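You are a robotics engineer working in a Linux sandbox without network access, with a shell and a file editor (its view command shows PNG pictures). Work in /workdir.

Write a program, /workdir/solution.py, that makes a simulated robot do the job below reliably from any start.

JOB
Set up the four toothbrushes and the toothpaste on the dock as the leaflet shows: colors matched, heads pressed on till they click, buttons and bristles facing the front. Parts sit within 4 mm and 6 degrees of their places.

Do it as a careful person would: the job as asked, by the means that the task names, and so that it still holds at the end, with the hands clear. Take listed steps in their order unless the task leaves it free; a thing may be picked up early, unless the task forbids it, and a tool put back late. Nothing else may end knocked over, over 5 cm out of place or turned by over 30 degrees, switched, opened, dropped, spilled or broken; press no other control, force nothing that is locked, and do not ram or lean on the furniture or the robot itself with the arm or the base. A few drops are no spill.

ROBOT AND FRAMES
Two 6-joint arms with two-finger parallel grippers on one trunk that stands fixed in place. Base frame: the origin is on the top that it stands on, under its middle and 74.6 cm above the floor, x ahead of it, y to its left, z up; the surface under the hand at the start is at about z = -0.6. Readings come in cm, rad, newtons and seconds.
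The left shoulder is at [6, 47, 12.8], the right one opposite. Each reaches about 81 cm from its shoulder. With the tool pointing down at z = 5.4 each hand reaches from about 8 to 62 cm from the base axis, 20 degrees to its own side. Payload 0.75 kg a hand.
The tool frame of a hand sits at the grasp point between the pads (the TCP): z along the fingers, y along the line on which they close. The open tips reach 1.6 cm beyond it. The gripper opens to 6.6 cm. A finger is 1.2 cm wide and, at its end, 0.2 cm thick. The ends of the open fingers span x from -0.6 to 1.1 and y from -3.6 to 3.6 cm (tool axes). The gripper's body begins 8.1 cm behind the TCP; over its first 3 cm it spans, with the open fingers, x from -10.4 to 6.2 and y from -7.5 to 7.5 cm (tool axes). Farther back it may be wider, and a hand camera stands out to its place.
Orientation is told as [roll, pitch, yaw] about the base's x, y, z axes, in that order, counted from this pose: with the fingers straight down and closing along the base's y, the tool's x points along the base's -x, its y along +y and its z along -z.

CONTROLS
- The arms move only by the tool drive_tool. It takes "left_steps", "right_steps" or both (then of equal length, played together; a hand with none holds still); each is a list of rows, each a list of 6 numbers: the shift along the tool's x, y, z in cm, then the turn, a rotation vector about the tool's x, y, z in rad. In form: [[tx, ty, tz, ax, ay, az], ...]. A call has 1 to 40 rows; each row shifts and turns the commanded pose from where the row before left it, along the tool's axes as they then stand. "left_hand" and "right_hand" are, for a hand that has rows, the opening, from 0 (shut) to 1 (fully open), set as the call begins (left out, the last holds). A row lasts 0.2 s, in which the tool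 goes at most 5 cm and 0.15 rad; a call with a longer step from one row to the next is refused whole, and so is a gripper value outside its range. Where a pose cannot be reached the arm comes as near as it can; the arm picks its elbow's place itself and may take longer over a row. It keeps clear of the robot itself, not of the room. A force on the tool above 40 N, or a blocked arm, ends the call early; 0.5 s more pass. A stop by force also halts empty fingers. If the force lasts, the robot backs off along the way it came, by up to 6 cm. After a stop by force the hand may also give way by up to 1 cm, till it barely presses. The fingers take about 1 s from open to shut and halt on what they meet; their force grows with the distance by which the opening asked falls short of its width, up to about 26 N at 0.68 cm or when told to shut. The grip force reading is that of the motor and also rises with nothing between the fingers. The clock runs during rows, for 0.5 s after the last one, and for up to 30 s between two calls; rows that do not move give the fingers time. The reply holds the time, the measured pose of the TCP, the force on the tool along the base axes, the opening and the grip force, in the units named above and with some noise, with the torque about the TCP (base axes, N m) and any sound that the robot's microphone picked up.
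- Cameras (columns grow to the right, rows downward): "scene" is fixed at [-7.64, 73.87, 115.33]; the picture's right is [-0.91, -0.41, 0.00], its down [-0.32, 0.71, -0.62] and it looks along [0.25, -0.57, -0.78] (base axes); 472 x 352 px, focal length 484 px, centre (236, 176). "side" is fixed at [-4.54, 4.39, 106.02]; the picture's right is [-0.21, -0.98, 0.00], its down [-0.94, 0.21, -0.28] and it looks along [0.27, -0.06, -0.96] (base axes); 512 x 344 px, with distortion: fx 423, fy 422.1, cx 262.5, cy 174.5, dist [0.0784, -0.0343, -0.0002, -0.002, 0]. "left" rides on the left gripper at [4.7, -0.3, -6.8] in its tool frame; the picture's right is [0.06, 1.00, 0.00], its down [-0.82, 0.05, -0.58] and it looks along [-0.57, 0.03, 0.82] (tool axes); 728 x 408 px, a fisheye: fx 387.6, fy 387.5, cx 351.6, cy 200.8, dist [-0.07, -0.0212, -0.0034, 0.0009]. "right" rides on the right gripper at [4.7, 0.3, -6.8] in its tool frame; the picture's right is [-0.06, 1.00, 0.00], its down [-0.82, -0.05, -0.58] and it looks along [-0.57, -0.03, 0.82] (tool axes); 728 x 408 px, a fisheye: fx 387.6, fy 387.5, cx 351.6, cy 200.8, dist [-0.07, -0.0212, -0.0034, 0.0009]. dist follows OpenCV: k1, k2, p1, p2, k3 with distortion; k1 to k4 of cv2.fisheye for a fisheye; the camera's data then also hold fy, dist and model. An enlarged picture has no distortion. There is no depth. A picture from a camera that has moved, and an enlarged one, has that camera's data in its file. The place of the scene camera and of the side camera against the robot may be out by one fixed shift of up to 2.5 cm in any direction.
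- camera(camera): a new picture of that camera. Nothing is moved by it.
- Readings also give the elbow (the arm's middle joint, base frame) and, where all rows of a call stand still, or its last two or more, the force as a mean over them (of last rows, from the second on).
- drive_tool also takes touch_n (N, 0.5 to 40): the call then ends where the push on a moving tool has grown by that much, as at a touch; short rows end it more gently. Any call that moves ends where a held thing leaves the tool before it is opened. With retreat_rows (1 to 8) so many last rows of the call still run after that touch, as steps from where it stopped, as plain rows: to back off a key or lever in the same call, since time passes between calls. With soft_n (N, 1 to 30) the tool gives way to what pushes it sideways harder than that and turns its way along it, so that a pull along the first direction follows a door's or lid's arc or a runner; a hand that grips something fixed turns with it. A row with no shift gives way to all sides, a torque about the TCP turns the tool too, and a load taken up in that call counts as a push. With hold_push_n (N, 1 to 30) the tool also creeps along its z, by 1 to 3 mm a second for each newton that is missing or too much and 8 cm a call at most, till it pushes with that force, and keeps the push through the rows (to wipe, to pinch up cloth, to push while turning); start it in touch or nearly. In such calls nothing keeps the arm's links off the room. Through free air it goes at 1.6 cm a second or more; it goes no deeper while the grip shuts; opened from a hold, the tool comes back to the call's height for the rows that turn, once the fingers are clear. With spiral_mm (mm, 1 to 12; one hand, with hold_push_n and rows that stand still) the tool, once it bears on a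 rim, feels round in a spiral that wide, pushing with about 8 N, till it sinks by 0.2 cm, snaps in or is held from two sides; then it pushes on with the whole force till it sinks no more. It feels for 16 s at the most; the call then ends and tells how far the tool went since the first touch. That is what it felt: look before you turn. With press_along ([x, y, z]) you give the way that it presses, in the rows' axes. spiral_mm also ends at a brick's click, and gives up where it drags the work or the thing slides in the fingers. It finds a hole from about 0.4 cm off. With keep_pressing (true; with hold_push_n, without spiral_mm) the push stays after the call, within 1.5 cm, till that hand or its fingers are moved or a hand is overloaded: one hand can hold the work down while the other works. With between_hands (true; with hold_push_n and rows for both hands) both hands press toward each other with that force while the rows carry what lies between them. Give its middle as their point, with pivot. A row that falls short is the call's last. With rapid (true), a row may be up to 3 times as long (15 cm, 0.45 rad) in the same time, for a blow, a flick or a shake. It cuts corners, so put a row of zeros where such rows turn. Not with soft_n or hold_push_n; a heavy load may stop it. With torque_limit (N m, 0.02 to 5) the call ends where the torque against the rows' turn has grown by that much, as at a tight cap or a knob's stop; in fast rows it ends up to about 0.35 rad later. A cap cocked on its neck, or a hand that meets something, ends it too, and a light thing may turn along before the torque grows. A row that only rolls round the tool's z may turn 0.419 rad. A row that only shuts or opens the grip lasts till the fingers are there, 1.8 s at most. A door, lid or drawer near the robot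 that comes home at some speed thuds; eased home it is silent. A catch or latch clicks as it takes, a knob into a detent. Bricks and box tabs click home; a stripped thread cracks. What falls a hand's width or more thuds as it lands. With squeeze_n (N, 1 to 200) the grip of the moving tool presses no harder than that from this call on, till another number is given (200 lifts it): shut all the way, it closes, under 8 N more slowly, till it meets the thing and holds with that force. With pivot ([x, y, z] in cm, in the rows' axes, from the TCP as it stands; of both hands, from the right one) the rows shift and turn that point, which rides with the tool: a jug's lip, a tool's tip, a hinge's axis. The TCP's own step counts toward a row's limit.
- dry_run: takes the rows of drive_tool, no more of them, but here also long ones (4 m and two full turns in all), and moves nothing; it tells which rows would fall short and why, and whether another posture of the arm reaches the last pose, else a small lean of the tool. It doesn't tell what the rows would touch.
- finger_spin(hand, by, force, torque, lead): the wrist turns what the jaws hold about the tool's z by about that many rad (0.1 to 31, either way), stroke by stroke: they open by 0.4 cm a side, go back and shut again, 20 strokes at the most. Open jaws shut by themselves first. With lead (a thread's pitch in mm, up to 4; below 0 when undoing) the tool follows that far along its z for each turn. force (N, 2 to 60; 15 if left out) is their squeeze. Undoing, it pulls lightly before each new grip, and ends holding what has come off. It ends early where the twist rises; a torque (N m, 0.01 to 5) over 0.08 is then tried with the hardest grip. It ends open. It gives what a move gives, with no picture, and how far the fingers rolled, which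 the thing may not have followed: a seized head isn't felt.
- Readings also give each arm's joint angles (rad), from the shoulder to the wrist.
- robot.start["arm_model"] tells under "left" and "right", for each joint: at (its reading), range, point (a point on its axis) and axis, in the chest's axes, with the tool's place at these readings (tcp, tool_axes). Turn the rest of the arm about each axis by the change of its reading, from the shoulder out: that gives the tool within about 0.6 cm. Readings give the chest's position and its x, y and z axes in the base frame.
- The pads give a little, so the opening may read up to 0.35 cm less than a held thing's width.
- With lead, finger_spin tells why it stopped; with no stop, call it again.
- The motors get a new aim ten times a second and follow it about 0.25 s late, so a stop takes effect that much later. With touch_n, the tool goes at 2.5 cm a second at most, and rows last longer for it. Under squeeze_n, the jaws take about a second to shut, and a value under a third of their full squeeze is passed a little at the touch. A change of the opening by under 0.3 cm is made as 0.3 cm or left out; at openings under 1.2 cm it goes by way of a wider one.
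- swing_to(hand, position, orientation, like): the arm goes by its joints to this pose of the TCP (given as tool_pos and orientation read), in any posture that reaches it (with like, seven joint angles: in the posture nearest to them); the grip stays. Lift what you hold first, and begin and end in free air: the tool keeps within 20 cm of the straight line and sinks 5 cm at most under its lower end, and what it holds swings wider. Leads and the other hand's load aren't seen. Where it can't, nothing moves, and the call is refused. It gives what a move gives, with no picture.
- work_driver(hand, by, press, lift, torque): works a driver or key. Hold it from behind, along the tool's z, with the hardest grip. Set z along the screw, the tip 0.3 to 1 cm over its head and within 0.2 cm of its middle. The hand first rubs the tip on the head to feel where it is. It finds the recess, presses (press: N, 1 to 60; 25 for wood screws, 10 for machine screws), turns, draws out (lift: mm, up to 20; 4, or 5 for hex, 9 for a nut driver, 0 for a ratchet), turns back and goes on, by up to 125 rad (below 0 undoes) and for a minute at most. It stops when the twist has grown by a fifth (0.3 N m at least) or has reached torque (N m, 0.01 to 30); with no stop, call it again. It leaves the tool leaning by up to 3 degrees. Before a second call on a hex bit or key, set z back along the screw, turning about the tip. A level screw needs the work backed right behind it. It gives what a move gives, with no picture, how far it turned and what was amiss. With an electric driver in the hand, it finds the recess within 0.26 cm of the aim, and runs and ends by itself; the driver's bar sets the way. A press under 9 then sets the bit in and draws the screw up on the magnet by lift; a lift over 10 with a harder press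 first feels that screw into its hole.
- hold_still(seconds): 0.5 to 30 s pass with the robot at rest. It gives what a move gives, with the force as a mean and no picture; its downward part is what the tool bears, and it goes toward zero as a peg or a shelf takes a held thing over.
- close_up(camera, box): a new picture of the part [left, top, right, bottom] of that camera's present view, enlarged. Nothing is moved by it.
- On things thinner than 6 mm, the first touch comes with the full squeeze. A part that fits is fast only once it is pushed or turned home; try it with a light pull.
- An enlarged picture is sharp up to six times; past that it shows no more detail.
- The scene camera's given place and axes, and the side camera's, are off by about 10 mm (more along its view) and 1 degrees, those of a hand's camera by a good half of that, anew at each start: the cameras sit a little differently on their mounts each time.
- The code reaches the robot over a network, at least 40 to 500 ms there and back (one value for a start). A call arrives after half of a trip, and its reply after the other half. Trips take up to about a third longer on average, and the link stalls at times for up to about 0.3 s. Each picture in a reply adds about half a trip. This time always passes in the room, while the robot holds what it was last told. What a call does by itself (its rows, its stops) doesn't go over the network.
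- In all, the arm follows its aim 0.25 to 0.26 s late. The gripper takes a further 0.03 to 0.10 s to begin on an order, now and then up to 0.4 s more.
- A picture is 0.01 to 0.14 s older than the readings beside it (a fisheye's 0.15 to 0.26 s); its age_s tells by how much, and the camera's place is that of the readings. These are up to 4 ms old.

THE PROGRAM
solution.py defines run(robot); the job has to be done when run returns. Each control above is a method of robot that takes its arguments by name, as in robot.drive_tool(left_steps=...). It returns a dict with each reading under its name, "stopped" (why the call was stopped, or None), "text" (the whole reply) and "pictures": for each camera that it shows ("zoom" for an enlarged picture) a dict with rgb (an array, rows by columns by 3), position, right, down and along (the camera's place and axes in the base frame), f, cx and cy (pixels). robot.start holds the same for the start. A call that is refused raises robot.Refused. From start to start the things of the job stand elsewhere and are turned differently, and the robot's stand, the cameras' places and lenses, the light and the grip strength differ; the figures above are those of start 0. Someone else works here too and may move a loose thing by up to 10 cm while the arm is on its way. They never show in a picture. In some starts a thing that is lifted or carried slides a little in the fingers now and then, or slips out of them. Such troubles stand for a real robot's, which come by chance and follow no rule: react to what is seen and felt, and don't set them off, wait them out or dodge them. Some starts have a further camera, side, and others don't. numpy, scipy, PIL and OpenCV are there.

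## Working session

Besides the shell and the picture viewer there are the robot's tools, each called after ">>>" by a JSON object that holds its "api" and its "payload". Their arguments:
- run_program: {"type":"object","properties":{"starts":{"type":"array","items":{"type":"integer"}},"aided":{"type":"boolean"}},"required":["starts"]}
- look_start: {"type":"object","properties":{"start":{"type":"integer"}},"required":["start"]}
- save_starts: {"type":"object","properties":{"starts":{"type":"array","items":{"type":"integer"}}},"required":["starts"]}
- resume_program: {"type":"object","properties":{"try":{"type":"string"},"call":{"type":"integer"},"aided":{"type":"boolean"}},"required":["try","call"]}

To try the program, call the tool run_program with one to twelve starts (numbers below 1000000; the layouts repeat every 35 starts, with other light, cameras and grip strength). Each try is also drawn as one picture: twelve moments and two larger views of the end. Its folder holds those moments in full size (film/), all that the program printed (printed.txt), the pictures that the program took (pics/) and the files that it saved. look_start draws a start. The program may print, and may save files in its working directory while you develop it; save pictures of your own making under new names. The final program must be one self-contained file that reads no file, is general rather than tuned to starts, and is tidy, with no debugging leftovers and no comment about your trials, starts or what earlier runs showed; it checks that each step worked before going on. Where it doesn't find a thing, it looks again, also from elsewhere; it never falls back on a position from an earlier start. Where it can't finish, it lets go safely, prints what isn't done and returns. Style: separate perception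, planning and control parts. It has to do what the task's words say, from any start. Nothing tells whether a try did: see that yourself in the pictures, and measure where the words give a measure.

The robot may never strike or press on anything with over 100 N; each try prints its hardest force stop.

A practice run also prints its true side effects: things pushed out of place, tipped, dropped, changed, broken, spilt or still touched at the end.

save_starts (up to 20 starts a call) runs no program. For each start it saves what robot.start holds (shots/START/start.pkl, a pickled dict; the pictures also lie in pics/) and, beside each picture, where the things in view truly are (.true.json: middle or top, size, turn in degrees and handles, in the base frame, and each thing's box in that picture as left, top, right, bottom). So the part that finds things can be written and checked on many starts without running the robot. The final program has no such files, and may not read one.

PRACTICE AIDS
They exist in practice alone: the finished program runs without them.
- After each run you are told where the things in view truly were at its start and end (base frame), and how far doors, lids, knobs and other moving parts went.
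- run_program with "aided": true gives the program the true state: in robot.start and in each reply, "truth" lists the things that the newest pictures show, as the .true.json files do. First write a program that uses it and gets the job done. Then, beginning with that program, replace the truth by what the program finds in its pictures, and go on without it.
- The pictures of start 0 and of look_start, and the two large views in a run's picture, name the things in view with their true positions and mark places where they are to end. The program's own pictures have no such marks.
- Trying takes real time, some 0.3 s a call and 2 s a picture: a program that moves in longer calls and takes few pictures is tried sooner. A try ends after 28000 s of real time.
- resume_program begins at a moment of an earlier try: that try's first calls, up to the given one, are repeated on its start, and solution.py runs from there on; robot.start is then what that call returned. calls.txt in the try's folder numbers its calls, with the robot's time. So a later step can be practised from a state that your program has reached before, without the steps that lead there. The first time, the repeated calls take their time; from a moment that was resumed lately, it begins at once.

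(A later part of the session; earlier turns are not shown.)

```bash
cd /workdir; cat src/55_grasps.py src/15_models.py
```

```text
BACK_OFF = np.array([2.6, 0, -6.5])


def tool_poses(heights, pitches, flips):
    """Poses of the tool in the frame of a part that it holds."""
    return shift(on_axis(heights)) @ turn(1, (90 + pitches) * DEG) @ turn(2, np.pi * flips) @ shift(-PINCH)


class Handling:
    """How a kind of part is handled.

    A hold is (height on the part, pitch of the fingers toward its foot in degrees, cost), with the camera on the
    side of the foot or, if `flipped`, of the top.  Just to get the part out of a tight spot, it may be taken with
    any pitch at the heights `waists`.  The fingers come with `opening` and meet the part at about `width`.
    `rise` is how far the part slides onto its seat; it is lined up at the first height of `gate` and is past the
    narrowest place at the second.  Then it is brought to the heights `halts`, and let go at the last."""

    def __init__(self, holds, flipped, waists, opening, width, rise, gate, halts=(0,), squeeze=200):
        heights, pitches, self.costs = np.array(holds + flipped, float).T
        flips = np.arange(len(heights)) >= len(holds)
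        self.grasps, self.usual = tool_poses(heights, pitches, flips), ~flips & (pitches > 10)
        heights, pitches, flips = np.reshape(np.meshgrid(waists, np.linspace(-60, 80, 8), [0, 1]), (3, -1))
        self.makeshifts, self.makeshift_costs = tool_poses(heights, pitches, flips), 2 + (pitches / 80) ** 2
        self.opening, self.width, self.squeeze = opening, width, squeeze
        self.rise, self.gate, self.halts = rise, gate, halts


HANDLING = {
    HANDLE: Handling([(6, 25, 0.8), (6, 40, 0.3), (6.2, 52, 0), (10.7, 65, 0.4), (10.7, 78, 0.4)], [(6, 20, 2)],
                     waists=[3.5, 6.5, 10], opening=5.2, width=2.8, rise=2.78, gate=(3.28, 2.36)),
    RING: Handling([(1.05, 30, 0.6), (1.1, 45, 0.2), (1.12, 60, 0), (1.1, 75, 0), (1, 90, 0)], [],
                   waists=[1.1], opening=4.2, width=2.5, rise=2.83, gate=(1.11, 0.19)),
    HEAD: Handling([(2.5, 15, 0.4), (2.5, 30, 0.3), (3.4, 22, 0.6), (4.2, 22, 0.9), (3, 0, 2), (3.4, -20, 2),
                    (3.4, 45, 0.1), (3.4, 60, 0), (3.4, 75, 0)],
                   [(2.6, 20, 0.4), (3.4, 10, 0.3), (3.4, 28, 0.4), (4.2, 20, 0.4), (3.4, -15, 2)],
                   waists=[2, 3.4, 4.8], opening=2.3, width=0.9, rise=2.13, gate=(2.63, 1.71), halts=[1.6]),
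    COVER: Handling([(2.6, 28, 0.9), (3.2, 45, 0.5), (4.2, 58, 0.2), (5.5, 70, 0), (6.5, 80, 0)], [(4.2, 10, 2)],
                    waists=[1.6, 4.2, 6.6], opening=4.3, width=2.5, rise=7.6, gate=(8.1, 6.95), halts=[2.7, 1.1], squeeze=14),
    PASTE: Handling([(6, 25, 0.8), (6, 40, 0.3), (7, 52, 0), (10.5, 65, 0.3), (11, 78, 0.3)], [(6, 10, 2)],
                    waists=[4, 7, 10.5], opening=5.8, width=3.5, rise=2.78, gate=(3.28, 2.36))}


def efforts(space, tools, rise):
    """How awkward it is to reach the tool poses, to back off from them and to rise from them; inf if impossible."""
    poses = np.stack([tools @ shift(BACK_OFF), tools @ shift(BACK_OFF / 2), tools, up(rise) @ tools], -3)
    q = space.kinematics.angles(poses)
    usable = in_range(q).all(-1) & (np.abs(np.diff(q, axis=-2)).max((-1, -2), initial=0) < 0.9)
    result = np.full(usable.shape, np.inf)
    if usable.any():
        q = q[usable].reshape(-1, 6)
        free = space.clearances(q)[1] + 0.15
        free[:, :len(space.balls)] /= np.clip(0.37 - 0.12 * space.balls[:, 2], 0.2, 1)  # the fingertips need least room
        leeway, slack = free.min(1), np.minimum(q - JOINT_LOW, JOINT_HIGH - q).min(1)
        cost = np.where((leeway > 0.25) & (slack > 0.02), 0.5 / np.maximum(leeway, 0.25) ** 2 + 0.05 / slack, np.inf)
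        result[usable] = cost.reshape(-1, 4).max(1)
    return result


def whim(part, shape):
    """Random costs that grow with a part's setbacks, so that a failed way is not taken again and again."""
    return RANDOM.uniform(0, 0.05 + 0.5 * min(part.setbacks, 4), shape)


class Route:
    """The cheapest ways to bring a part to its goal: directly, or by standing it down to take it anew.

    `stations` are the poses where it may stand, the goal first; at each it may have any of the TURNS."""

    STOPOVER, DETOUR = 3.0, 10.0

    def __init__(self, shape, spaces, stations):
        self.handling, self.spaces = HANDLING[shape], spaces
        self.poses = stations[:, None] @ TURNS
        tools = self.poses[:, :, None] @ self.handling.grasps
        effort = np.stack([efforts(space, tools, self.handling.rise + 2.5) for space in spaces.values()], -1)
        count = len(TURNS)
        # By station, turn of the part, turn of the grasp on the part, hold and arm.
        effort = effort[:, (np.arange(count)[:, None] + np.arange(count)) % count] + self.handling.costs[:, None] / 2
        left_to_turn = np.abs(wrap(np.arange(count) * 2 * np.pi / count)) * (shape in FRONTS)
        self.from_station = np.full(self.poses.shape[:2], np.inf)
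        self.from_station[0] = 1.5 * (left_to_turn > 0) + 0.8 * left_to_turn
        for _ in range(3):
            self.from_hand = (effort + self.from_station[..., None, None, None]).min((0, 1))
            self.from_station[1:] = self.STOPOVER + (effort[1:] + self.from_hand).min((2, 3, 4))

    def grasps(self, pose, ground, anyhow=False):
        """Tool poses for the part in a pose, and the route's cost by each with each arm.

        `ground` tells what is beneath points.  With `anyhow`, makeshift holds and a hand that leans sideways count too."""
        handling, lies = self.handling, tilt_of(pose) > 1
        holds, onward = handling.grasps, np.minimum(self.from_hand, self.DETOUR) + handling.costs[:, None] / 2
        if anyhow:
            holds = np.vstack([holds, handling.makeshifts])
            onward = np.hstack([onward, 0 * onward[:, :1] + self.DETOUR + handling.makeshift_costs[:, None]])
        roll = wrap(np.arctan2(pose[2, 1], pose[2, 0]) * len(TURNS)) / len(TURNS) * lies
        # The closing fingers line up a part that lies a little askew between them.
        skews = np.array([0, -10, 10, -20, 20] if lies else [0])[:, None, None] * DEG
        tools = pose @ turn(2, roll) @ TURNS[:, None] @ holds
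        pinches = shift(apply(tools, PINCH[None])[..., 0, :])
        tools = pinches @ turn(2, skews) @ inverse(pinches) @ tools
        tips = apply(tools, np.vstack([hull[:4] for opening in (0, handling.opening + 0.2) for hull in finger_hulls(opening)[:2]]))
        depth = (ground(tips.reshape(-1, 3)).reshape(tips.shape) - tips)[..., 2].max(-1)
        lift, slant = np.maximum(depth + 0.1, 0), tools[..., 2, 1]
        tools[..., :3, 3] += lift[..., None] * (UPWARD - LEVEL * slant[..., None] * tools[..., :3, 1])
        usable = (np.abs(slant) < (0.36 if anyhow or not lies else 0.06)) & (lift < 1.1)
        cost = np.full(usable.shape + (len(self.spaces),), np.inf)
        cost[usable] = np.stack([efforts(space, tools[usable], 3.5) for space in self.spaces.values()], -1)
        return tools, cost + onward + (25 * skews ** 2 + 50 * lies * slant ** 2 + 15 * np.maximum(lift - 0.55, 0) ** 2)[..., None]

    def pick(self, part, ground, anyhow):
        """The cost, the arm and the tool pose of the best grasp."""
        tools, cost = self.grasps(part.pose, ground, anyhow)
        best = cheapest(cost + whim(part, cost.shape))
        return cost[best], list(self.spaces)[best[3]], tools[best[:3]]

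    def place(self, side, in_hand, stances, ground, aside):
        """Whether the best place for the part that an arm holds is its goal, and the part's pose there.

        A part that cannot be stood up from this grasp is laid down in one of the `stances`, but handier."""
        space = self.spaces[side]
        cost = self.from_station + efforts(space, self.poses @ inverse(in_hand), self.handling.rise + 2.5)
        seen_end_on = abs(unit(PINCH - space.kinematics.mount[:3, 3]) @ in_hand[:3, 2]) > 0.91
        if aside or seen_end_on:
            cost[0] = np.inf
        if cost.min() < self.DETOUR + self.STOPOVER:
            best = cheapest(cost)
            return best[0] == 0, self.poses[best]
        for stance in stances:
            poses = self.poses[1:, ::4] @ stance
            cost = efforts(space, up(0.2) @ poses @ inverse(in_hand), 2)
            usable = np.isfinite(cost)
            if usable.any():
                cost[usable] += [min(self.grasps(pose, ground)[1].min(), 99) for pose in poses[usable]]
                return False, poses[cheapest(cost)]
        raise Setback('there is no place to put the load')


def plan_twist(spaces, part, angle):
    """The arm and tool pose with which to turn a standing part by an angle, and how much of it this grasp can do."""
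    handling = HANDLING[part.shape]
    tools = part.pose @ TURNS[:, None] @ handling.grasps[handling.usual]
    effort = np.stack([efforts(space, tools, -0.9 * handling.halts[-1]) for space in spaces.values()], -1)
    effort += handling.costs[handling.usual, None]
    step = 2 * np.pi / len(TURNS)
    strokes = np.minimum(np.arange(1, abs(angle) // step + 2) * step, abs(angle))
    worst = np.maximum.accumulate([np.roll(effort, -index * int(np.sign(angle)), 0) for index in range(len(strokes) + 1)])
    rest = abs(angle) - strokes
    best = cheapest(worst[1:] + (1.5 * (rest > 0) + 2 * rest)[:, None, None, None] + whim(part, effort.shape))
    return list(spaces)[best[3]], tools[best[1:3]], np.sign(angle) * strokes[best[0]]


def centred(in_hand):
    """A part's pose in the hand once the closing fingers have brought its axis into their middle plane."""
    in_hand = shift(-PINCH) @ in_hand
    axis = in_hand[:3, 2]
    in_hand = from_twist(np.r_[0, 0, 0, np.cross(axis, unit(axis * [1, 0, 1]))]) @ in_hand
    in_hand[1, 3] = 0
    return shift(PINCH) @ in_hand


def free_spots(scene, count):
    """Poses on the table, in front of the robot and apart from each other, that have the most room round them."""
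    places = np.pad(grid((13, -30), (42, 31), 2), ((0, 0), (0, 1)))
    room = np.min([shape.distance(apply(inverse(pose), places + [0, 0, 0.5]), 9) for shape, pose in scene.solids()], 0)
    worth = np.where(room > 3.5, room - 0.15 * np.abs(places[:, 1]), -np.inf)
    spots = []
    while len(spots) < count and np.isfinite(worth).any():
        place = places[np.argmax(worth)]
        spots.append(shift(place))
        worth[norm(places - place) < 9] = -np.inf
    return spots
COLOURS = ('blue', 'pink', 'green', 'orange')
SOCKET_X = {'blue': -12.5, 'pink': -6.5, 'green': -0.5, 'orange': 5.5, 'teal': 12.2}
SOCKET_FLOOR, SOCKET_TOP = 1.42, 4.2
HANDLE_SHOULDER, RING_HEIGHT, TRAY_TOP = 12.17, 0.7, 0.8
WORK_AREA = (-6, -68), (66, 58)
LEAFLET_LEAN = turn(0, -32 * DEG)


def on_axis(heights):
    return np.outer(heights, [0, 0, 1.0])


def build_dock():
    shape = Shape('dock')
    for colour, x in SOCKET_X.items():
        outer, inner = (2.285, 1.86) if colour == 'teal' else (1.937, 1.497)
        shape.lathe([(SOCKET_FLOOR, outer), (SOCKET_TOP, outer)], 0.9, 0.5, (x, 0))
        shape.rim(SOCKET_TOP, outer, 20, 0.7, (x, 0)).rim(SOCKET_TOP, inner, 20, 1, (x, 0))
        if colour != 'teal':
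            shape.rim(1.62, outer + 0.01, 16, 1, (x, 0)).rim(2.34, outer + 0.01, 16, 1, (x, 0))
    border = [(13.763 * sx + 2.225 * np.cos(angle), 2.256 * sy + 2.225 * np.sin(angle))
              for quarter, (sx, sy) in enumerate([(1, 1), (-1, 1), (-1, -1), (1, -1)])
              for angle in (quarter + np.linspace(0, 1, 5)) * np.pi / 2]
    for z, weight in ((1.376, 1), (0.287, 0.6)):
        shape.line([(x, y, z) for x, y in border + border[:1]], 1.1, weight)
    for x, y in ((15.9, 2), (13.5, 4.4), (15.1, 3.6)):
        shape.box([-x, -y, 0], [x, y, 1.3])
    shape.probe([(x, 0, 1.5) for x in (-13, -9.5, -3.5, 2.5, 8.7, 13)], 3.2, 6.5, (0, 1, 0))
    return shape.probe([(0, y, 1.5) for y in (-2, 2)], 14.7, 18)


def build_tray():
    shape = Shape('tray').box([-11, -8, 0], [11, 8, TRAY_TOP])
    for z, weight in ((TRAY_TOP, 1), (0.05, 0.4)):
        shape.line([(x, y, z) for x, y in ((11, 8), (-11, 8), (-11, -8), (11, -8), (11, 8))], 1, weight)
    for x in (-8.25, -2.75, 2.75, 8.25):
        shape.lathe([(TRAY_TOP, 0.9), (1.8, 0.9)], 9, at=(x, 5.48)).rim(1.8, 0.9, 12, 1, (x, 5.48))
        shape.lathe([(TRAY_TOP, 0.7), (1.4, 0.7), (1.45, 0.32), (2, 0.32)], 9, at=(x, 0))
        shape.lathe([(TRAY_TOP, 0.18), (2.2, 0.18)], 9, at=(x, -5.5))
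    shape.probe([(x, 0, TRAY_TOP) for x in (-9.5, 0, 9.5)], 7, 9.5, (0, 1, 0))
    return shape.probe([(0, y, TRAY_TOP) for y in (-6.5, -3, 3, 6.5)], 10, 12.5)


def build_leaflet():
    shape = Shape('leaflet').box([-21.1, 0, 0], [21.1, 14, 31])
    shape.line([(-21.1, 0, 28), (-21.1, 0, 0.7), (21.1, 0, 0.7), (21.1, 0, 28)], 1)
    ends = [[(x, 0, z), (x, 0, z + 1.5), (1.2 * x, 0, z), (1.3 * x, 0, z)] for x in (-19.8, 19.8) for z in (2, 5)]
    foot = [[(x, 0, 2.1), (x + 1, 0, 2.4), (x, -1, -0.6), (x + 1, -1.6, -1)] for x in (-19, -10, -2, 8, 18)]
    shape.probes = np.array(ends + foot)
    return shape


def build_handle():
    shape = Shape('handle')
    shape.lathe([(0, 1.44), (3, 1.46), (8.5, 1.455), (10.3, 1.395), (HANDLE_SHOULDER, 1.305)], 0.45)
    shape.lathe([(HANDLE_SHOULDER, 0.556), (12.78, 0.556)], 0.2).lathe([(12.78, 0.24), (14.8, 0.24), (15, 0.12)], 0.2)
    shape.rim(0.05, 1.44, 20, 0.5).rim(2.87, 1.48, 20).rim(3.2, 1.48, 20)
    return shape.rim(HANDLE_SHOULDER, 1.305, 24).rim(12.78, 0.556, 12)


def build_shaft():
    """A handle's upper end."""
    shape = Shape('shaft').lathe([(10.3, 1.395), (HANDLE_SHOULDER, 1.305)], 0.3).rim(HANDLE_SHOULDER, 1.305, 40)
    shape.lathe([(HANDLE_SHOULDER, 0.556), (12.78, 0.556)], 0.15).rim(12.78, 0.556, 32)
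    return shape.lathe([(12.78, 0.24), (14.8, 0.24), (15, 0.12)], 0.1)


def build_ring():
    shape = Shape('ring').lathe([(0, 1.3), (0.6, 1.3), (RING_HEIGHT, 1.24)], 0.3)
    return shape.rim(0.02, 1.3, 32).rim(0.6, 1.3, 32, 0.6).rim(0.69, 1.245, 32).rim(0.69, 0.66, 20)


def build_head():
    shape = Shape('head')
    shape.lathe([(0, 0.98), (0.44, 0.985), (2.15, 0.585), (3.98, 0.36), (5.4, 0.333)], 0.18)
    return shape.rim(0.01, 0.98, 24).rim(0.36, 0.99, 24).box([-0.55, -0.8, 5.4], [0.55, 0.42, 7.6])


def build_cover():
    shape = Shape('cover', 36).lathe([(0, 1.28), (7.87, 1.27), (8.4, 0.497)], 0.35)
    return shape.rim(0, 1.28, 24).rim(0, 1.06, 24).rim(8.4, 0.497, 16).rim(7.87, 1.27, 24, 0.6)


def build_paste():
    shape = Shape('toothpaste')
    shape.lathe([(0, 1.8), (3.57, 1.81), (10.59, 1.815), (13.78, 1.745), (14.2, 1.39)], 0.5)
    shape.rim(0.15, 1.8, 24, 0.5).rim(3.57, 1.82, 24).rim(10.59, 1.82, 24)
    return shape.rim(11.49, 1.8, 24).rim(14.2, 1.39, 24)


def build_guarded():
    """The foot of an arm, as the robot keeps the hand away from it, in the shoulder's frame."""
    shape = Shape('guarded').lathe([(-5, 4.8), (1, 4.8)], 999).box([-20, -2.7, -9], [9.9, 2.7, -4.85])
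    for x, y, r in ((4.1, 2.7, 5.8), (1.1, 3, 6.35), (-1.85, 3.3, 6.9)):
        for side in (1, -1):
            shape.lathe([(-9, r), (-4.85, r)], 999, at=(x, side * y))
    return shape


def build_fingertips():
    """The open fingers' edges that their camera sees, in the tool's frame."""
    edge = np.array([[1.592, 4.259, -1.282], [0.767, 3.521, 1.718], [0.767, 3.342, 1.718], [-0.137, 3.281, 1.551],
                     [-1.265, 3.608, -1.449]])
    return Shape('fingertips').line(edge, 0.1).line(edge * [1, -1, 1], 0.1)


FINGERTIPS = build_fingertips()
DOCK, TRAY, LEAFLET = build_dock(), build_tray(), build_leaflet()
HANDLE, RING, HEAD, COVER, PASTE = build_handle(), build_ring(), build_head(), build_cover(), build_paste()
ROUND = np.linspace(0, 2 * np.pi, 40, endpoint=False)
BUTTON = np.c_[0.55 * np.cos(ROUND), np.full(len(ROUND), -1.53), 7.96 + 0.94 * np.sin(ROUND)]
HANDLE_WITH_BUTTON = build_handle().loop(BUTTON, 1.5)
# The patch that tells a part's front, and the piece that hides it from behind, as corners of convex bodies.
FRONTS = {HANDLE: (BUTTON, np.c_[1.45 * np.cos(ROUND), 1.45 * np.sin(ROUND), np.resize([3, 12], len(ROUND))]),
          HEAD: (box_corners([-0.46, -0.84, 5.52], [0.46, 0, 7.34]), box_corners([-0.52, 0, 5.4], [0.52, 0.4, 7.55]))}
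# What shows beneath a part as it is put on: a shape in its support's frame, and the heights over its seat that matter.
SEATS = {HANDLE: DOCK, PASTE: DOCK, RING: build_shaft(), HEAD: build_shaft().mount(RING, HANDLE_SHOULDER),
         COVER: Shape('brush').mount(RING, HANDLE_SHOULDER).mount(HEAD, HANDLE_SHOULDER + RING_HEIGHT)}
MOUTHS = {HANDLE: [2.8], PASTE: [2.8], RING: [0.8, 1.5], HEAD: [0.3, 1.5], COVER: [2, 6]}
# The band where a part wears its colour, from one (r, z) to another.
BANDS = {HANDLE: [(1.45, 3.6), (1.35, 11.6)], RING: [(0.85, 0.7), (1.3, 0.55)], HEAD: [(0.97, 0.16), (0.97, 0.3)],
         COVER: [(1.27, 1), (1.27, 7)], PASTE: [(1.8, 4), (1.8, 10)]}
TRUNK = Shape('trunk').lathe([(0, 6.3), (5, 6.3), (14, 4), (100, 3)], 999)
ARM_BASE = Shape('arm base').box([-22, -10.2, 0], [10.2, 10.2, 1.2]).lathe([(1, 9), (2.5, 6.5), (17, 6)], 999)
ARM_BASE.box([-19, -5, 0], [0, 5, 6])
GUARDED = build_guarded()
PARKED_ARM = Shape('parked arm').box([-20, -8, 20], [28, 8, 70])


class Thing:
    """A thing on the table: its shape and colour, its pose (None while unknown) and where on what it belongs."""

    def __init__(self, shape, colour, support=None, seat=None):
        self.shape, self.colour, self.support, self.seat = shape, colour, support, seat
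        self.name = f'{colour} {shape.name}'
        self.pose = self.last_place = None
        self.glimpse = None  # the direction from which it was seen, as long as that was the only one
        self.tries = self.setbacks = 0
        self.held = self.front_known = self.clicked = self.done = False

    def lose(self, place):
        """The thing is no longer where it was, but likely near the given place."""
        self.pose, self.last_place, self.glimpse = None, place, None
        self.held = self.front_known = self.done = False

    @property
    def lost_near_seat(self):
        return (self.last_place is not None and self.support is not None and self.support.pose is not None
                and norm((self.last_place - self.goal[:3, 3])[:2]) < 12)

    @property
    def middle(self):
        return apply(self.pose, self.shape.bounds).mean(0)

    @property
    def corners(self):
        return apply(self.pose, self.shape.corners)

    @property
    def goal(self):
        return self.support.pose @ self.seat

    def over_seat(self, height):
        return (self.goal @ up(height))[:3, 3]

    @property
    def mouth(self):
        """Points round the place where the part goes onto its support."""
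        return around(apply(self.goal, on_axis(MOUTHS[self.shape])), 1.4)

    @property
    def offset(self):
        """The pose as seen from the goal."""
        return inverse(self.goal) @ self.pose

    def sits(self, lift=0.0):
        """Whether it stands on its seat, or leans up to `lift` over it, however it is turned."""
        if self.pose is None or self.support.pose is None:
            return False
        offset = self.offset
        return norm(offset[:2, 3]) < 0.6 and -0.45 < offset[2, 3] < lift + 0.25 and tilt_of(offset) < 0.1 + 0.1 * lift


class Scene:
    """All that is known of the table, whose top is the plane z = 0.  `parts` is in the leaflet's order."""

    def __init__(self, shoulders):
        self.dock, self.tray, self.leaflet = Thing(DOCK, 'white'), Thing(TRAY, 'wood'), Thing(LEAFLET, 'white')
        sockets = {colour: shift([x, 0, SOCKET_FLOOR]) for colour, x in SOCKET_X.items()}
        handles = [Thing(HANDLE, colour, self.dock, sockets[colour]) for colour in COLOURS]
        on_ring = up(HANDLE_SHOULDER + RING_HEIGHT)
        self.steps = [handles,
                      [Thing(RING, handle.colour, handle, up(HANDLE_SHOULDER)) for handle in handles],
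                      [Thing(HEAD, handle.colour, handle, on_ring) for handle in handles],
                      [Thing(COVER, 'clear', handle, on_ring) for handle in handles],
                      [Thing(PASTE, 'teal', self.dock, sockets['teal'])]]
        self.parts = sum(self.steps, [])
        self.things = [self.dock, self.tray, self.leaflet] + self.parts
        self.bases = {side: upright(*shoulder[:2], 0) for side, shoulder in shoulders.items()}

    def missing(self):
        return [thing for thing in self.things if thing.pose is None and not thing.held]

    def uncertain(self):
        """The things that are missing, or were seen from one side only."""
        return self.missing() + [part for part in self.parts if part.glimpse is not None]

    def set_down(self, thing, pose):
        """Note a thing's new pose; what is seated on it has gone along."""
        thing.pose = pose
        for part in self.parts:
            if part.support is thing and part.done:
                self.set_down(part, part.goal)

    def solids(self, without=()):
        """(shape, pose) of all that stands on the table."""
        things = [(thing.shape, thing.pose) for thing in self.things if thing.pose is not None and thing not in without]
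        return things + [(TRUNK, np.eye(4))] + [(ARM_BASE, pose) for pose in self.bases.values()]

    def screens(self, without=()):
        """The solids that hide other things."""
        return [(shape, pose) for shape, pose in self.solids(without) if shape not in (COVER, TRAY)]

    def ground(self, points):
        """The points (x, y) with the height of what a thing would rest on there."""
        points = np.pad(points[:, :2], ((0, 0), (0, 1)))
        for thing, top in ((self.tray, TRAY_TOP), (self.dock, SOCKET_FLOOR)):
            if thing.pose is not None:
                points[(np.abs(apply(inverse(thing.pose), points)) < thing.shape.bounds[1])[:, :2].all(1), 2] = top
        return points
```

```bash
cd /workdir; cat src/37_detect.py src/50_paths.py src/38_spin.py
```

```text
def best_views(views, points, screens, count):
    """The views that show the points largest."""
    def merit(view):
        seen = view.shows(points) & ~hidden(view.eye, points, screens)
        return seen.mean() ** 2 * view.f / norm(points.mean(0) - view.eye)

    merits = np.array([merit(view) for view in views])
    return [views[index] for index in np.argsort(-merits)[:count] if merits[index] > 0.4 * merits.max()]


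def find_large(views, thing, screens=(), slack=(0, 0)):
    """The best fit of the dock, the tray or the leaflet; `slack` is what the cameras' height and tilt may be off."""
    (stances, shifts, turns), = stances_of(thing.shape)
    shifts, turns = np.add(shifts, [0, 0, slack[0]]), np.add(turns, [slack[1], slack[1], 0])
    fits = [NO_FIT]
    for pose in scan_contrast(views, thing, stances, np.pad(grid(*WORK_AREA, 1), ((0, 0), (0, 1))), 3):
        chosen = best_views(views, apply(pose, thing.shape.probes[:, :2].reshape(-1, 3)), screens, 4)
        for start in pose @ standing(1 if thing.shape is LEAFLET else 2):
            fits.append(fit_shape(chosen, thing.shape, start, spread(start, shift(start[:3, 3]), shifts, turns),
                                  screens, tries=80 // max(len(chosen), 1)))
    return max(fits, key=lambda fit: fit.score * (fit.shown > 0.5))


def unexplained_grain(view, scene):
    """The view's edges without those of the things that are known."""
    mask = view.free.copy()
    for shape, pose in scene.solids([scene.tray]):
        corners = apply(pose, shape.hull * [1, shape is not LEAFLET, 1])
        if shape not in (TRUNK, ARM_BASE) and (apply(view.back, corners)[:, 2] > 0).any():
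            view.paint(mask, corners, 0, 3)
    return view.grain * mask


def guesses(view, scene, shape):
    """Poses, with their covariances, at which the view may show a missing part of the shape."""
    places = scene.ground(grid(*WORK_AREA, 0.33))
    for solid, pose in scene.solids(scene.things):
        places = places[solid.distance(apply(inverse(pose), places), 1) > 0.5]
    for stances, shifts, turns in stances_of(shape):
        wanted = sum(part.shape is shape for part in scene.missing())
        if wanted:
            for pose in scan_outlines(view, unexplained_grain(view, scene), shape, stances, places, wanted + 2):
                depth = 0.4 * np.r_[unit(apply(inverse(pose), view.eye[None])[0]), 0, 0, 0]
                yield pose, spread(pose, shift((pose @ up(shape.height / 2))[:3, 3]), shifts, turns) + np.outer(depth, depth)


def overlaps(shape, pose, solids):
    """Whether a part in this pose would stand inside one of the solids."""
    points = apply(pose, on_axis(np.linspace(0.2, 0.8, 5) * shape.height))
    return any((other.distance(apply(inverse(place), points), 1) < 0.15).mean() > 0.3 for other, place in solids)


def end_on(shape, pose, eye):
    """Whether a long part is seen so nearly along its axis that any round thing would pass for it."""
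    return shape is not RING and abs(unit(apply(inverse(pose), eye[None])[0])[2]) > 0.95


def colour_of(view, shape, pose):
    """The colour that a part wears, or 'clear' if it shows none."""
    eye = apply(inverse(pose), view.eye[None])[0]
    angles = np.arctan2(eye[1], eye[0]) + np.linspace(-0.8, 0.8, 9)
    points = apply(pose @ turn(2, angles), np.insert(np.linspace(*BANDS[shape], 5), 1, 0, 1)).reshape(-1, 3)
    tint = np.median(view.tints(view.pixels_at(points)), 0)
    if norm(tint) < (0.45 if shape is COVER else 0.15):
        return 'clear'
    return max(COLOURS + ('teal',), key=lambda colour: tint @ unit(np.array(TINTS[colour])))


def fit_again(view, thing, screens, slack, rise=0.12):
    """Fit a thing near where it is known to be; it may be off by `slack` to the sides and by `rise` in height."""
    def fit_from(pose, pivot, more, turns):
        return fit_shape([view], thing.shape, pose, spread(pose, shift(pivot), [slack, slack, rise + more], turns), screens)

    if tilt_of(thing.pose) > 20 * DEG:
        return fit_from(thing.pose, thing.middle, 0.08, 0.05)
    foot = thing.pose[:3, 3]
    erect = shift(foot) @ turn(2, yaw_of(thing.pose))
    if thing.support is None:
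        # The tray looks nearly the same both ways round.
        fits = [fit_from(pose, foot, 0, [0.003, 0.003, slack / 15]) for pose in erect @ standing(1 + (thing.shape is TRAY))]
        return fits[-1] if fits[-1].score > fits[0].score + 0.02 else fits[0]
    fit = fit_from(erect, foot, 0, [0.03 if thing.shape is RING else 0.012] * 2 + [1e-4])
    leaning = fit if fit.score > 0.8 else fit_from(thing.pose, foot, 0.28, [0.08, 0.08, 1e-4])
    return leaning if leaning.score > fit.score + 0.1 else fit


def fit_in_hand(view, shape, tool, in_hand, screens):
    """Fit a held part where it was in the hand; only a clearly better fit shows that it has slid or swung."""
    pinch = tool @ shift(PINCH)

    def fit_from(slide, swing, slack):
        pose = pinch @ turn(1, swing) @ shift(-PINCH) @ in_hand @ up(slide)
        return fit_shape([view], shape, pose, spread(pose, pinch, [slack, 0.05, slack], [0.02, 0.3 * slack, 0.02]), screens)

    def merit(fit):
        pinched = shape.distance(apply(inverse(fit.pose) @ tool, PINCH[None]), 1)[0] < 0.6
        return fit.score * (pinched and fit.shown > 0.6 * unmoved.shown)

    unmoved = fit_from(0, 0, 0.12)
    if unmoved.score > 0.75:
        return unmoved
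    moved = max((fit_from(slide * shape.height, swing, 0.35) for slide in (0.07, 0, -0.07, -0.14, -0.21)
                 for swing in (-0.5, -0.25, 0, 0.25, 0.5)), key=merit)
    return moved if merit(moved) > max(unmoved.score + 0.12, 0.58) else unmoved


def fit_on_seat(view, part, screens):
    """Fit a part on its seat, where it may have stuck on its way down."""
    poses = part.goal @ shift(on_axis([0, 0.5, 1, 1.5]))
    fits = [fit_shape([view], part.shape, pose, spread(pose, pose, [0.1, 0.1, 0.25], [0.015, 0.015, 1e-4]), screens)
            for pose in poses]
    return max(fits, key=lambda fit: fit.score)
# ======================================================================================
# Planning
# ======================================================================================

class Space:
    """The room that one arm has among the solids, its hand and load being covered by the given balls."""

    FAR = 3.0
    JOINT_REACH = np.array([45, 45, 35, 25, 25, 22])

    def __init__(self, kinematics, solids, balls, floor):
        self.kinematics, self.balls, self.floor = kinematics, balls, floor
        self.solids = [(shape, inverse(pose)) for shape, pose in solids]

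    def clearances(self, q):
        """Middles of the balls that cover the arm, and the free distance round each, for joint angles (n x 6)."""
        elbow, wrist, tool = self.kinematics.links(q)
        shoulder, elbow, wrist = self.kinematics.base[:3, 3], elbow[:, None, :3, 3], wrist[:, None, :3, 3]
        shares = np.array([[0], [0.18], [0.36], [0.54], [0.72]])
        links = np.hstack([elbow + shares[:-1] * (shoulder - elbow), elbow + shares[1:] * (wrist - elbow)])
        hand = apply(tool, self.balls[:, :3])
        middles, radii = np.hstack([hand, links]), np.r_[self.balls[:, 3], np.full(links.shape[1], 3.5)]
        free = np.hstack([hand[..., 2] - self.floor, links[..., 2]])
        for shape, back in self.solids:
            free = np.minimum(free, shape.distance(middles @ back[:3, :3].T + back[:3, 3], self.FAR + 4))
        squares = (hand * hand).sum(2)[:, :, None] + (links * links).sum(2)[:, None] - 2 * hand @ links.swapaxes(1, 2)
        from_links = np.sqrt(np.abs(squares.min(2))) - 3.5 + 9 * (self.balls[:, 2] < -13)
        as_read = inverse(self.kinematics.base) @ self.kinematics.tool(q - self.kinematics.offsets)
        from_foot = GUARDED.distance(apply(as_read, self.balls[:, :3]), self.FAR + 5) - 1.15
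        free[:, :len(self.balls)] = np.min([free[:, :len(self.balls)], from_links, from_foot], 0)
        return middles, np.minimum(free - radii, self.FAR)

    def room(self, q):
        """The least free distance for each row of joint angles; -1 where they are out of range."""
        result = np.full(len(q), -1.0)
        usable = in_range(q)
        if usable.any():
            result[usable] = self.clearances(q[usable])[1].min(1)
        return result

    def length(self, first, last):
        return norm((last - first) * self.JOINT_REACH)

    def waypoints(self, q, count):
        """Random postures near q that are lifted or drawn back from it."""
        tool = self.kinematics.tool(q)
        size = RANDOM.uniform(2, 22, (count, 1))
        away = RANDOM.normal([0, 0, 1], 0.1 + count / 150, (count, 3)) - RANDOM.uniform(0, 0.9, (count, 1)) * tool[:3, 2]
        tucked = q + size / 22 * (np.r_[q[0], -0.5, 1.2, q[3:]] - q + RANDOM.normal(0, 0.2, (count, 6)))
        return np.vstack([self.kinematics.angles(shift(size * unit(away)) @ tool), tucked])

    def path(self, start, goal):
        """Joint angles, from start to goal, between which the arm can go straight and keep clear."""
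        end_middles, end_free = self.clearances(np.array([start, goal]))

        def clear(q):
            middles, free = self.clearances(q)
            needed = end_free[:, None] - give + 0.06 * margin * (norm(middles - end_middles[:, None]) - 0.5)
            return (free >= np.minimum(needed.min(0), margin)).all(1)

        # Each round tries more waypoints, with less margin in the open and more give where the ends are cramped.
        for count, margin, give in ((8, 2.8, 0.1), (20, 2.4, 0.1), (40, 1.6, 0.1), (60, 0.9, 0.15), (60, 0.9, 0.9)):
            nodes = np.vstack([self.waypoints(q, count) for q in (start, goal, (start + goal) / 2)])
            nodes = nodes[in_range(nodes)]
            nodes = np.vstack([start, goal, nodes[clear(nodes)]])
            lengths = self.length(nodes[:, None], nodes) + 6
            checked, tolls = np.zeros(lengths.shape, bool), np.zeros(len(nodes))
            for _ in range(40 + 4 * count):
                before = dijkstra(lengths + tolls, indices=1, return_predecessors=True)[1]
                if before[0] < 0:
                    break
                route = [0]
                while route[-1] != 1:
                    route.append(before[route[-1]])
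                for a, b in zip(route, route[1:]):
                    if not checked[a, b] and not clear(np.linspace(nodes[a], nodes[b], int(lengths[a, b]))).all():
                        lengths[a, b] = lengths[b, a] = np.inf
                        tolls[[a, b]] += count / 3
                        break
                    checked[a, b] = True
                else:
                    return nodes[route]
        raise Setback('no clear path')


def in_range(q):
    """Whether the joints are within their ranges, with the wrist well ahead of the arm's own axis."""
    reach = UPPER_ARM[0] * np.cos(q[..., 1]) + UPPER_ARM[2] * np.sin(q[..., 1]) + FOREARM * np.sin(q[..., 1] + q[..., 2])
    return ((q > JOINT_LOW) & (q < JOINT_HIGH)).all(-1) & (reach > 7)


def vantages(space, targets, distances, elevations):
    """Random postures with room round the arm, from which its camera looks roughly at one of the targets."""
    found, count = np.zeros((0, 6)), 1500
    for stretch in (1, 1, 1.2, 1.5):
        camera = (shift(RANDOM.choice(targets, count)) @ turn(2, RANDOM.uniform(-np.pi, np.pi, count))
                  @ turn(0, np.pi / 2 + RANDOM.uniform(*elevations, count) * DEG) @ turn(2, RANDOM.normal(0, 0.45, count))
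                  @ shift(on_axis(-stretch * RANDOM.uniform(*distances, count)))
                  @ turn(0, RANDOM.normal(-0.12, 0.15, count)) @ turn(1, RANDOM.normal(0, 0.2, count)))
        q = space.kinematics.angles(camera @ inverse(space.kinematics.mount))
        found = np.vstack([found, q[space.room(q) > 2]])
        if len(found) > 150 / stretch ** 4:
            break
    return found


def stand_offs(space, q):
    """Random postures near q, with room round the arm, that keep a load nearly as upright."""
    count = 900
    moves = shift(RANDOM.normal([0, 0, 1], [10, 10, 3], (count, 3)) * RANDOM.uniform(0.3, 1.1, (count, 1)))
    q = space.kinematics.angles(moves @ space.kinematics.tool(q) @ turn(1, RANDOM.uniform(-0.15, 0.15, count)))
    return q[space.room(q) > 1.5]


def sharpness(points, eye):
    """How well a camera makes out things at these points, from 0 to 1."""
    return np.minimum(1, 40 / norm(points - eye)) ** 3


def cheapest(costs):
    """The index of the least cost."""
    if not np.isfinite(costs).any():
        raise Setback('no posture serves')
    return np.unravel_index(np.argmin(costs), costs.shape)
def front_mask(view, shape, pose):
    """The pixels that show a part's button or bristles."""
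    patch, shield = FRONTS[shape]
    mask = view.paint(np.zeros_like(view.free), apply(pose, patch), 1)
    if apply(inverse(pose), view.eye[None])[0, 1] > patch[:, 1].max():
        view.paint(mask, apply(pose, shield), 0)
    return mask & view.free


def front_evidence(view, shape, colour, pose):
    """For each of the TURNS of a part, the area (cm2) that looks like its front, less the area that does not."""
    cue = view.cue(colour)
    odds = np.clip(4 * (cue - 0.6) if shape is HEAD else 4 * (0.4 - cue), -1, 1)
    masks = (front_mask(view, shape, turned) for turned in pose @ TURNS)
    pixel = norm(apply(pose, FRONTS[shape][0]).mean(0) - view.eye) / view.f
    areas = np.array([cv2.mean(odds, mask)[0] * cv2.countNonZero(mask) for mask in masks]) * pixel ** 2
    # Toward a handle's edge, shade and background pass for a button.
    facing = -unit((inverse(pose @ TURNS) @ view.pose)[:, :2, 3])[:, 1]
    return np.where((facing > 0.5) | (shape is HEAD), areas, np.minimum(areas, 0))


def tuft_turn(view, pose):
    """The small turn about its axis that lines a head up with the streaks of its tufts."""
    rows, columns = np.nonzero(front_mask(view, HEAD, pose))
    grey = cv2.GaussianBlur(view.rgb.astype(np.float32).sum(2), (0, 0), 1)
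    slopes = np.stack([cv2.Scharr(grey, -1, 1, 0)[rows, columns], cv2.Scharr(grey, -1, 0, 1)[rows, columns]], 1)
    flat = (np.c_[columns, rows] - view.centre) / view.f
    planes = unit(np.c_[slopes, -(slopes * flat).sum(1)]) @ (view.back @ pose)[:3, :3]
    angles = np.arange(-20, 20, 0.25) * DEG
    askew = planes[:, :2] @ [-np.sin(angles), np.cos(angles)]
    return angles[np.argmax(np.sqrt(norm(slopes)) @ np.exp(-0.5 * (askew / 0.05) ** 2))]


def fine_turn(view, shape, pose, screens):
    """The small turn that brings a part's pose onto its front; None if the view does not serve for that."""
    patch = apply(pose, FRONTS[shape][0])
    x, y, z = unit(view.eye - patch.mean(0)) @ pose[:3, :3]
    LOG('  from', np.arctan2(x, -y) / DEG, np.arcsin(z) / DEG)
    if not view.shows(patch).all() or hidden(view.eye, patch, screens).any():
        return None
    if shape is HEAD:
        angle = tuft_turn(view, pose)
        return angle if z > 0.4 and -0.78 < y < 0.4 and abs(angle) < 16 * DEG else None
    if -y < abs(x) or z > 0.82:
        return None
    fit = fit_shape([view], HANDLE_WITH_BUTTON, pose, spread(pose, pose, 0.03, [0.003, 0.003, 0.1]), screens)
    return yaw_of(inverse(pose) @ fit.pose)
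```

```bash
cd /workdir; cp -r src /tmp/src_before_040; cat dev/ed.py; cat src/00_geometry.py; cat dev/build.py
```

```text
def sub(f,a,b):
    import glob
    f=glob.glob('/workdir/src/%s*'%f)[0] if '/' not in f else f
    s=open(f).read();assert s.count(a)==1,(f,s.count(a),a);open(f,'w').write(s.replace(a,b))
def cut(f,a,b,new):
    import glob
    f=glob.glob('/workdir/src/%s*'%f)[0] if '/' not in f else f
    s=open(f).read();i=s.index(a);j=s.index(b,i+1) if b else len(s);open(f,'w').write(s[:i]+new+s[j:])
"""Set up the toothbrush station: handles, rings, heads, covers and toothpaste, in the leaflet's order.

The file has five parts: geometry and models, perception, planning, control and the job itself.
Lengths are in cm, angles in rad.  A pose is a 4x4 matrix.  A part's frame has its origin in the
middle of its foot, z up its axis and -y toward its front (button, bristles, the dock's FRONT).
"""
from collections import deque
from contextlib import suppress
from copy import copy
from functools import cached_property

import cv2
import numpy as np
from scipy.optimize import least_squares
from scipy.sparse.csgraph import dijkstra
from scipy.spatial.transform import Rotation

cv2.setNumThreads(1)
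UPWARD, LEVEL = np.array([[0, 0, 1.0], [1, 1, 0]])
DEG = np.pi / 180
RANDOM = np.random.default_rng(1)


class Setback(Exception):
    """A step did not work out; the caller looks again and tries anew."""


class Stuck(Exception):
    """More tries will not help."""


# ======================================================================================
# Geometry
# ======================================================================================

def turn(axis, angle):
    """Pose(s) turned about the x (0), y (1) or z (2) axis."""
    angle = np.asarray(angle, float)
    pose = np.zeros(angle.shape + (4, 4))
    i, j = (axis + 1) % 3, (axis + 2) % 3
    pose[..., axis, axis] = pose[..., 3, 3] = 1
    pose[..., i, i] = pose[..., j, j] = np.cos(angle)
    pose[..., j, i] = np.sin(angle)
    pose[..., i, j] = -pose[..., j, i]
    return pose


def shift(offset):
    """Pose(s) shifted by the offset."""
    offset = np.asarray(offset, float)
    pose = np.tile(np.eye(4), offset.shape[:-1] + (1, 1))
    pose[..., :3, 3] = offset
    return pose


def up(height):
    return shift([0, 0, height])


def inverse(pose):
    return np.linalg.inv(pose)


def apply(pose, points):
    """Points (n x 3) carried by a pose or by a stack of poses."""
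    return points @ np.swapaxes(pose[..., :3, :3], -1, -2) + pose[..., None, :3, 3]


def from_twist(twist):
    """Pose from a shift and a rotation vector."""
    pose = shift(twist[:3])
    pose[:3, :3] = Rotation.from_rotvec(twist[3:]).as_matrix()
    return pose


def to_twist(pose):
    return np.concatenate([pose[..., :3, 3], Rotation.from_matrix(pose[..., :3, :3]).as_rotvec()], -1)


def adjoint(pose):
    """Matrix that takes a small twist from the pose's own frame to the outer frame."""
    rotation = pose[:3, :3]
    return np.block([[rotation, np.cross(pose[:3, 3], rotation.T).T], [np.zeros((3, 3)), rotation]])


def spread(pose, frame, shifts, turns):
    """Covariance, in the frame of `pose`, of independent shifts and turns along the axes of `frame`."""
    root = adjoint(inverse(pose) @ frame) * np.r_[np.broadcast_to(shifts, 3), np.broadcast_to(turns, 3)]
    return root @ root.T


def norm(vectors):
    return np.sqrt(np.einsum('...i,...i', vectors, vectors))


def unit(vectors):
    return vectors / (norm(vectors)[..., None] + 1e-12)


def wrap(angle):
    return (angle + np.pi) % (2 * np.pi) - np.pi


def yaw_of(pose):
    return np.arctan2(pose[1, 0] - pose[0, 1], pose[0, 0] + pose[1, 1])


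def tilt_of(pose):
    return np.arccos(np.clip(pose[2, 2], -1, 1))


def upright(x, y, yaw, z=0.0):
    return shift([x, y, z]) @ turn(2, yaw)


def between(first, last, shares):
    """Poses on the straight way from one pose to another."""
    twist = to_twist(inverse(first) @ last)
    return np.array([first @ from_twist(share * twist) for share in shares])


def around(points, margin):
    """The points, each moved by the margin in all six directions."""
    return (points[:, None] + margin * np.vstack([np.eye(3), -np.eye(3)])).reshape(-1, 3)


def box_corners(low, high):
    return np.stack(np.meshgrid(*zip(low, high)), -1).reshape(-1, 3)


def grid(low, high, step):
    """Points (x, y) that cover a rectangle."""
    return np.mgrid[low[0]:high[0]:step, low[1]:high[1]:step].reshape(2, -1).T.astype(float)
import glob,sys,re
src='\n\n'.join(open(f).read() for f in sorted(glob.glob('/workdir/src/*.py')))
open('/workdir/dev/lib.py','w').write(src+'\nLOG=lambda *a:None\nSHOW=lambda *a:None\n')
if 'final' in sys.argv: open('/workdir/solution.py','w').write(re.sub(r'(?m)^ *(LOG|SHOW)\(.*\n','',src))
elif len(sys.argv)>1:
    open('/workdir/solution.py','w').write(src.replace('def run(robot)','def run_job(robot)')+'\n\n'+open('/workdir/dev/'+sys.argv[1]+'.py').read()+'''
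def run(robot):
    import sys,traceback;sys.path.insert(0,'/workdir/dev');import hooks
    dev=hooks.Dev(robot,globals())
    try: experiment(dev)
    except Exception: LOG(traceback.format_exc());print(traceback.format_exc()[-300:])
''')
```

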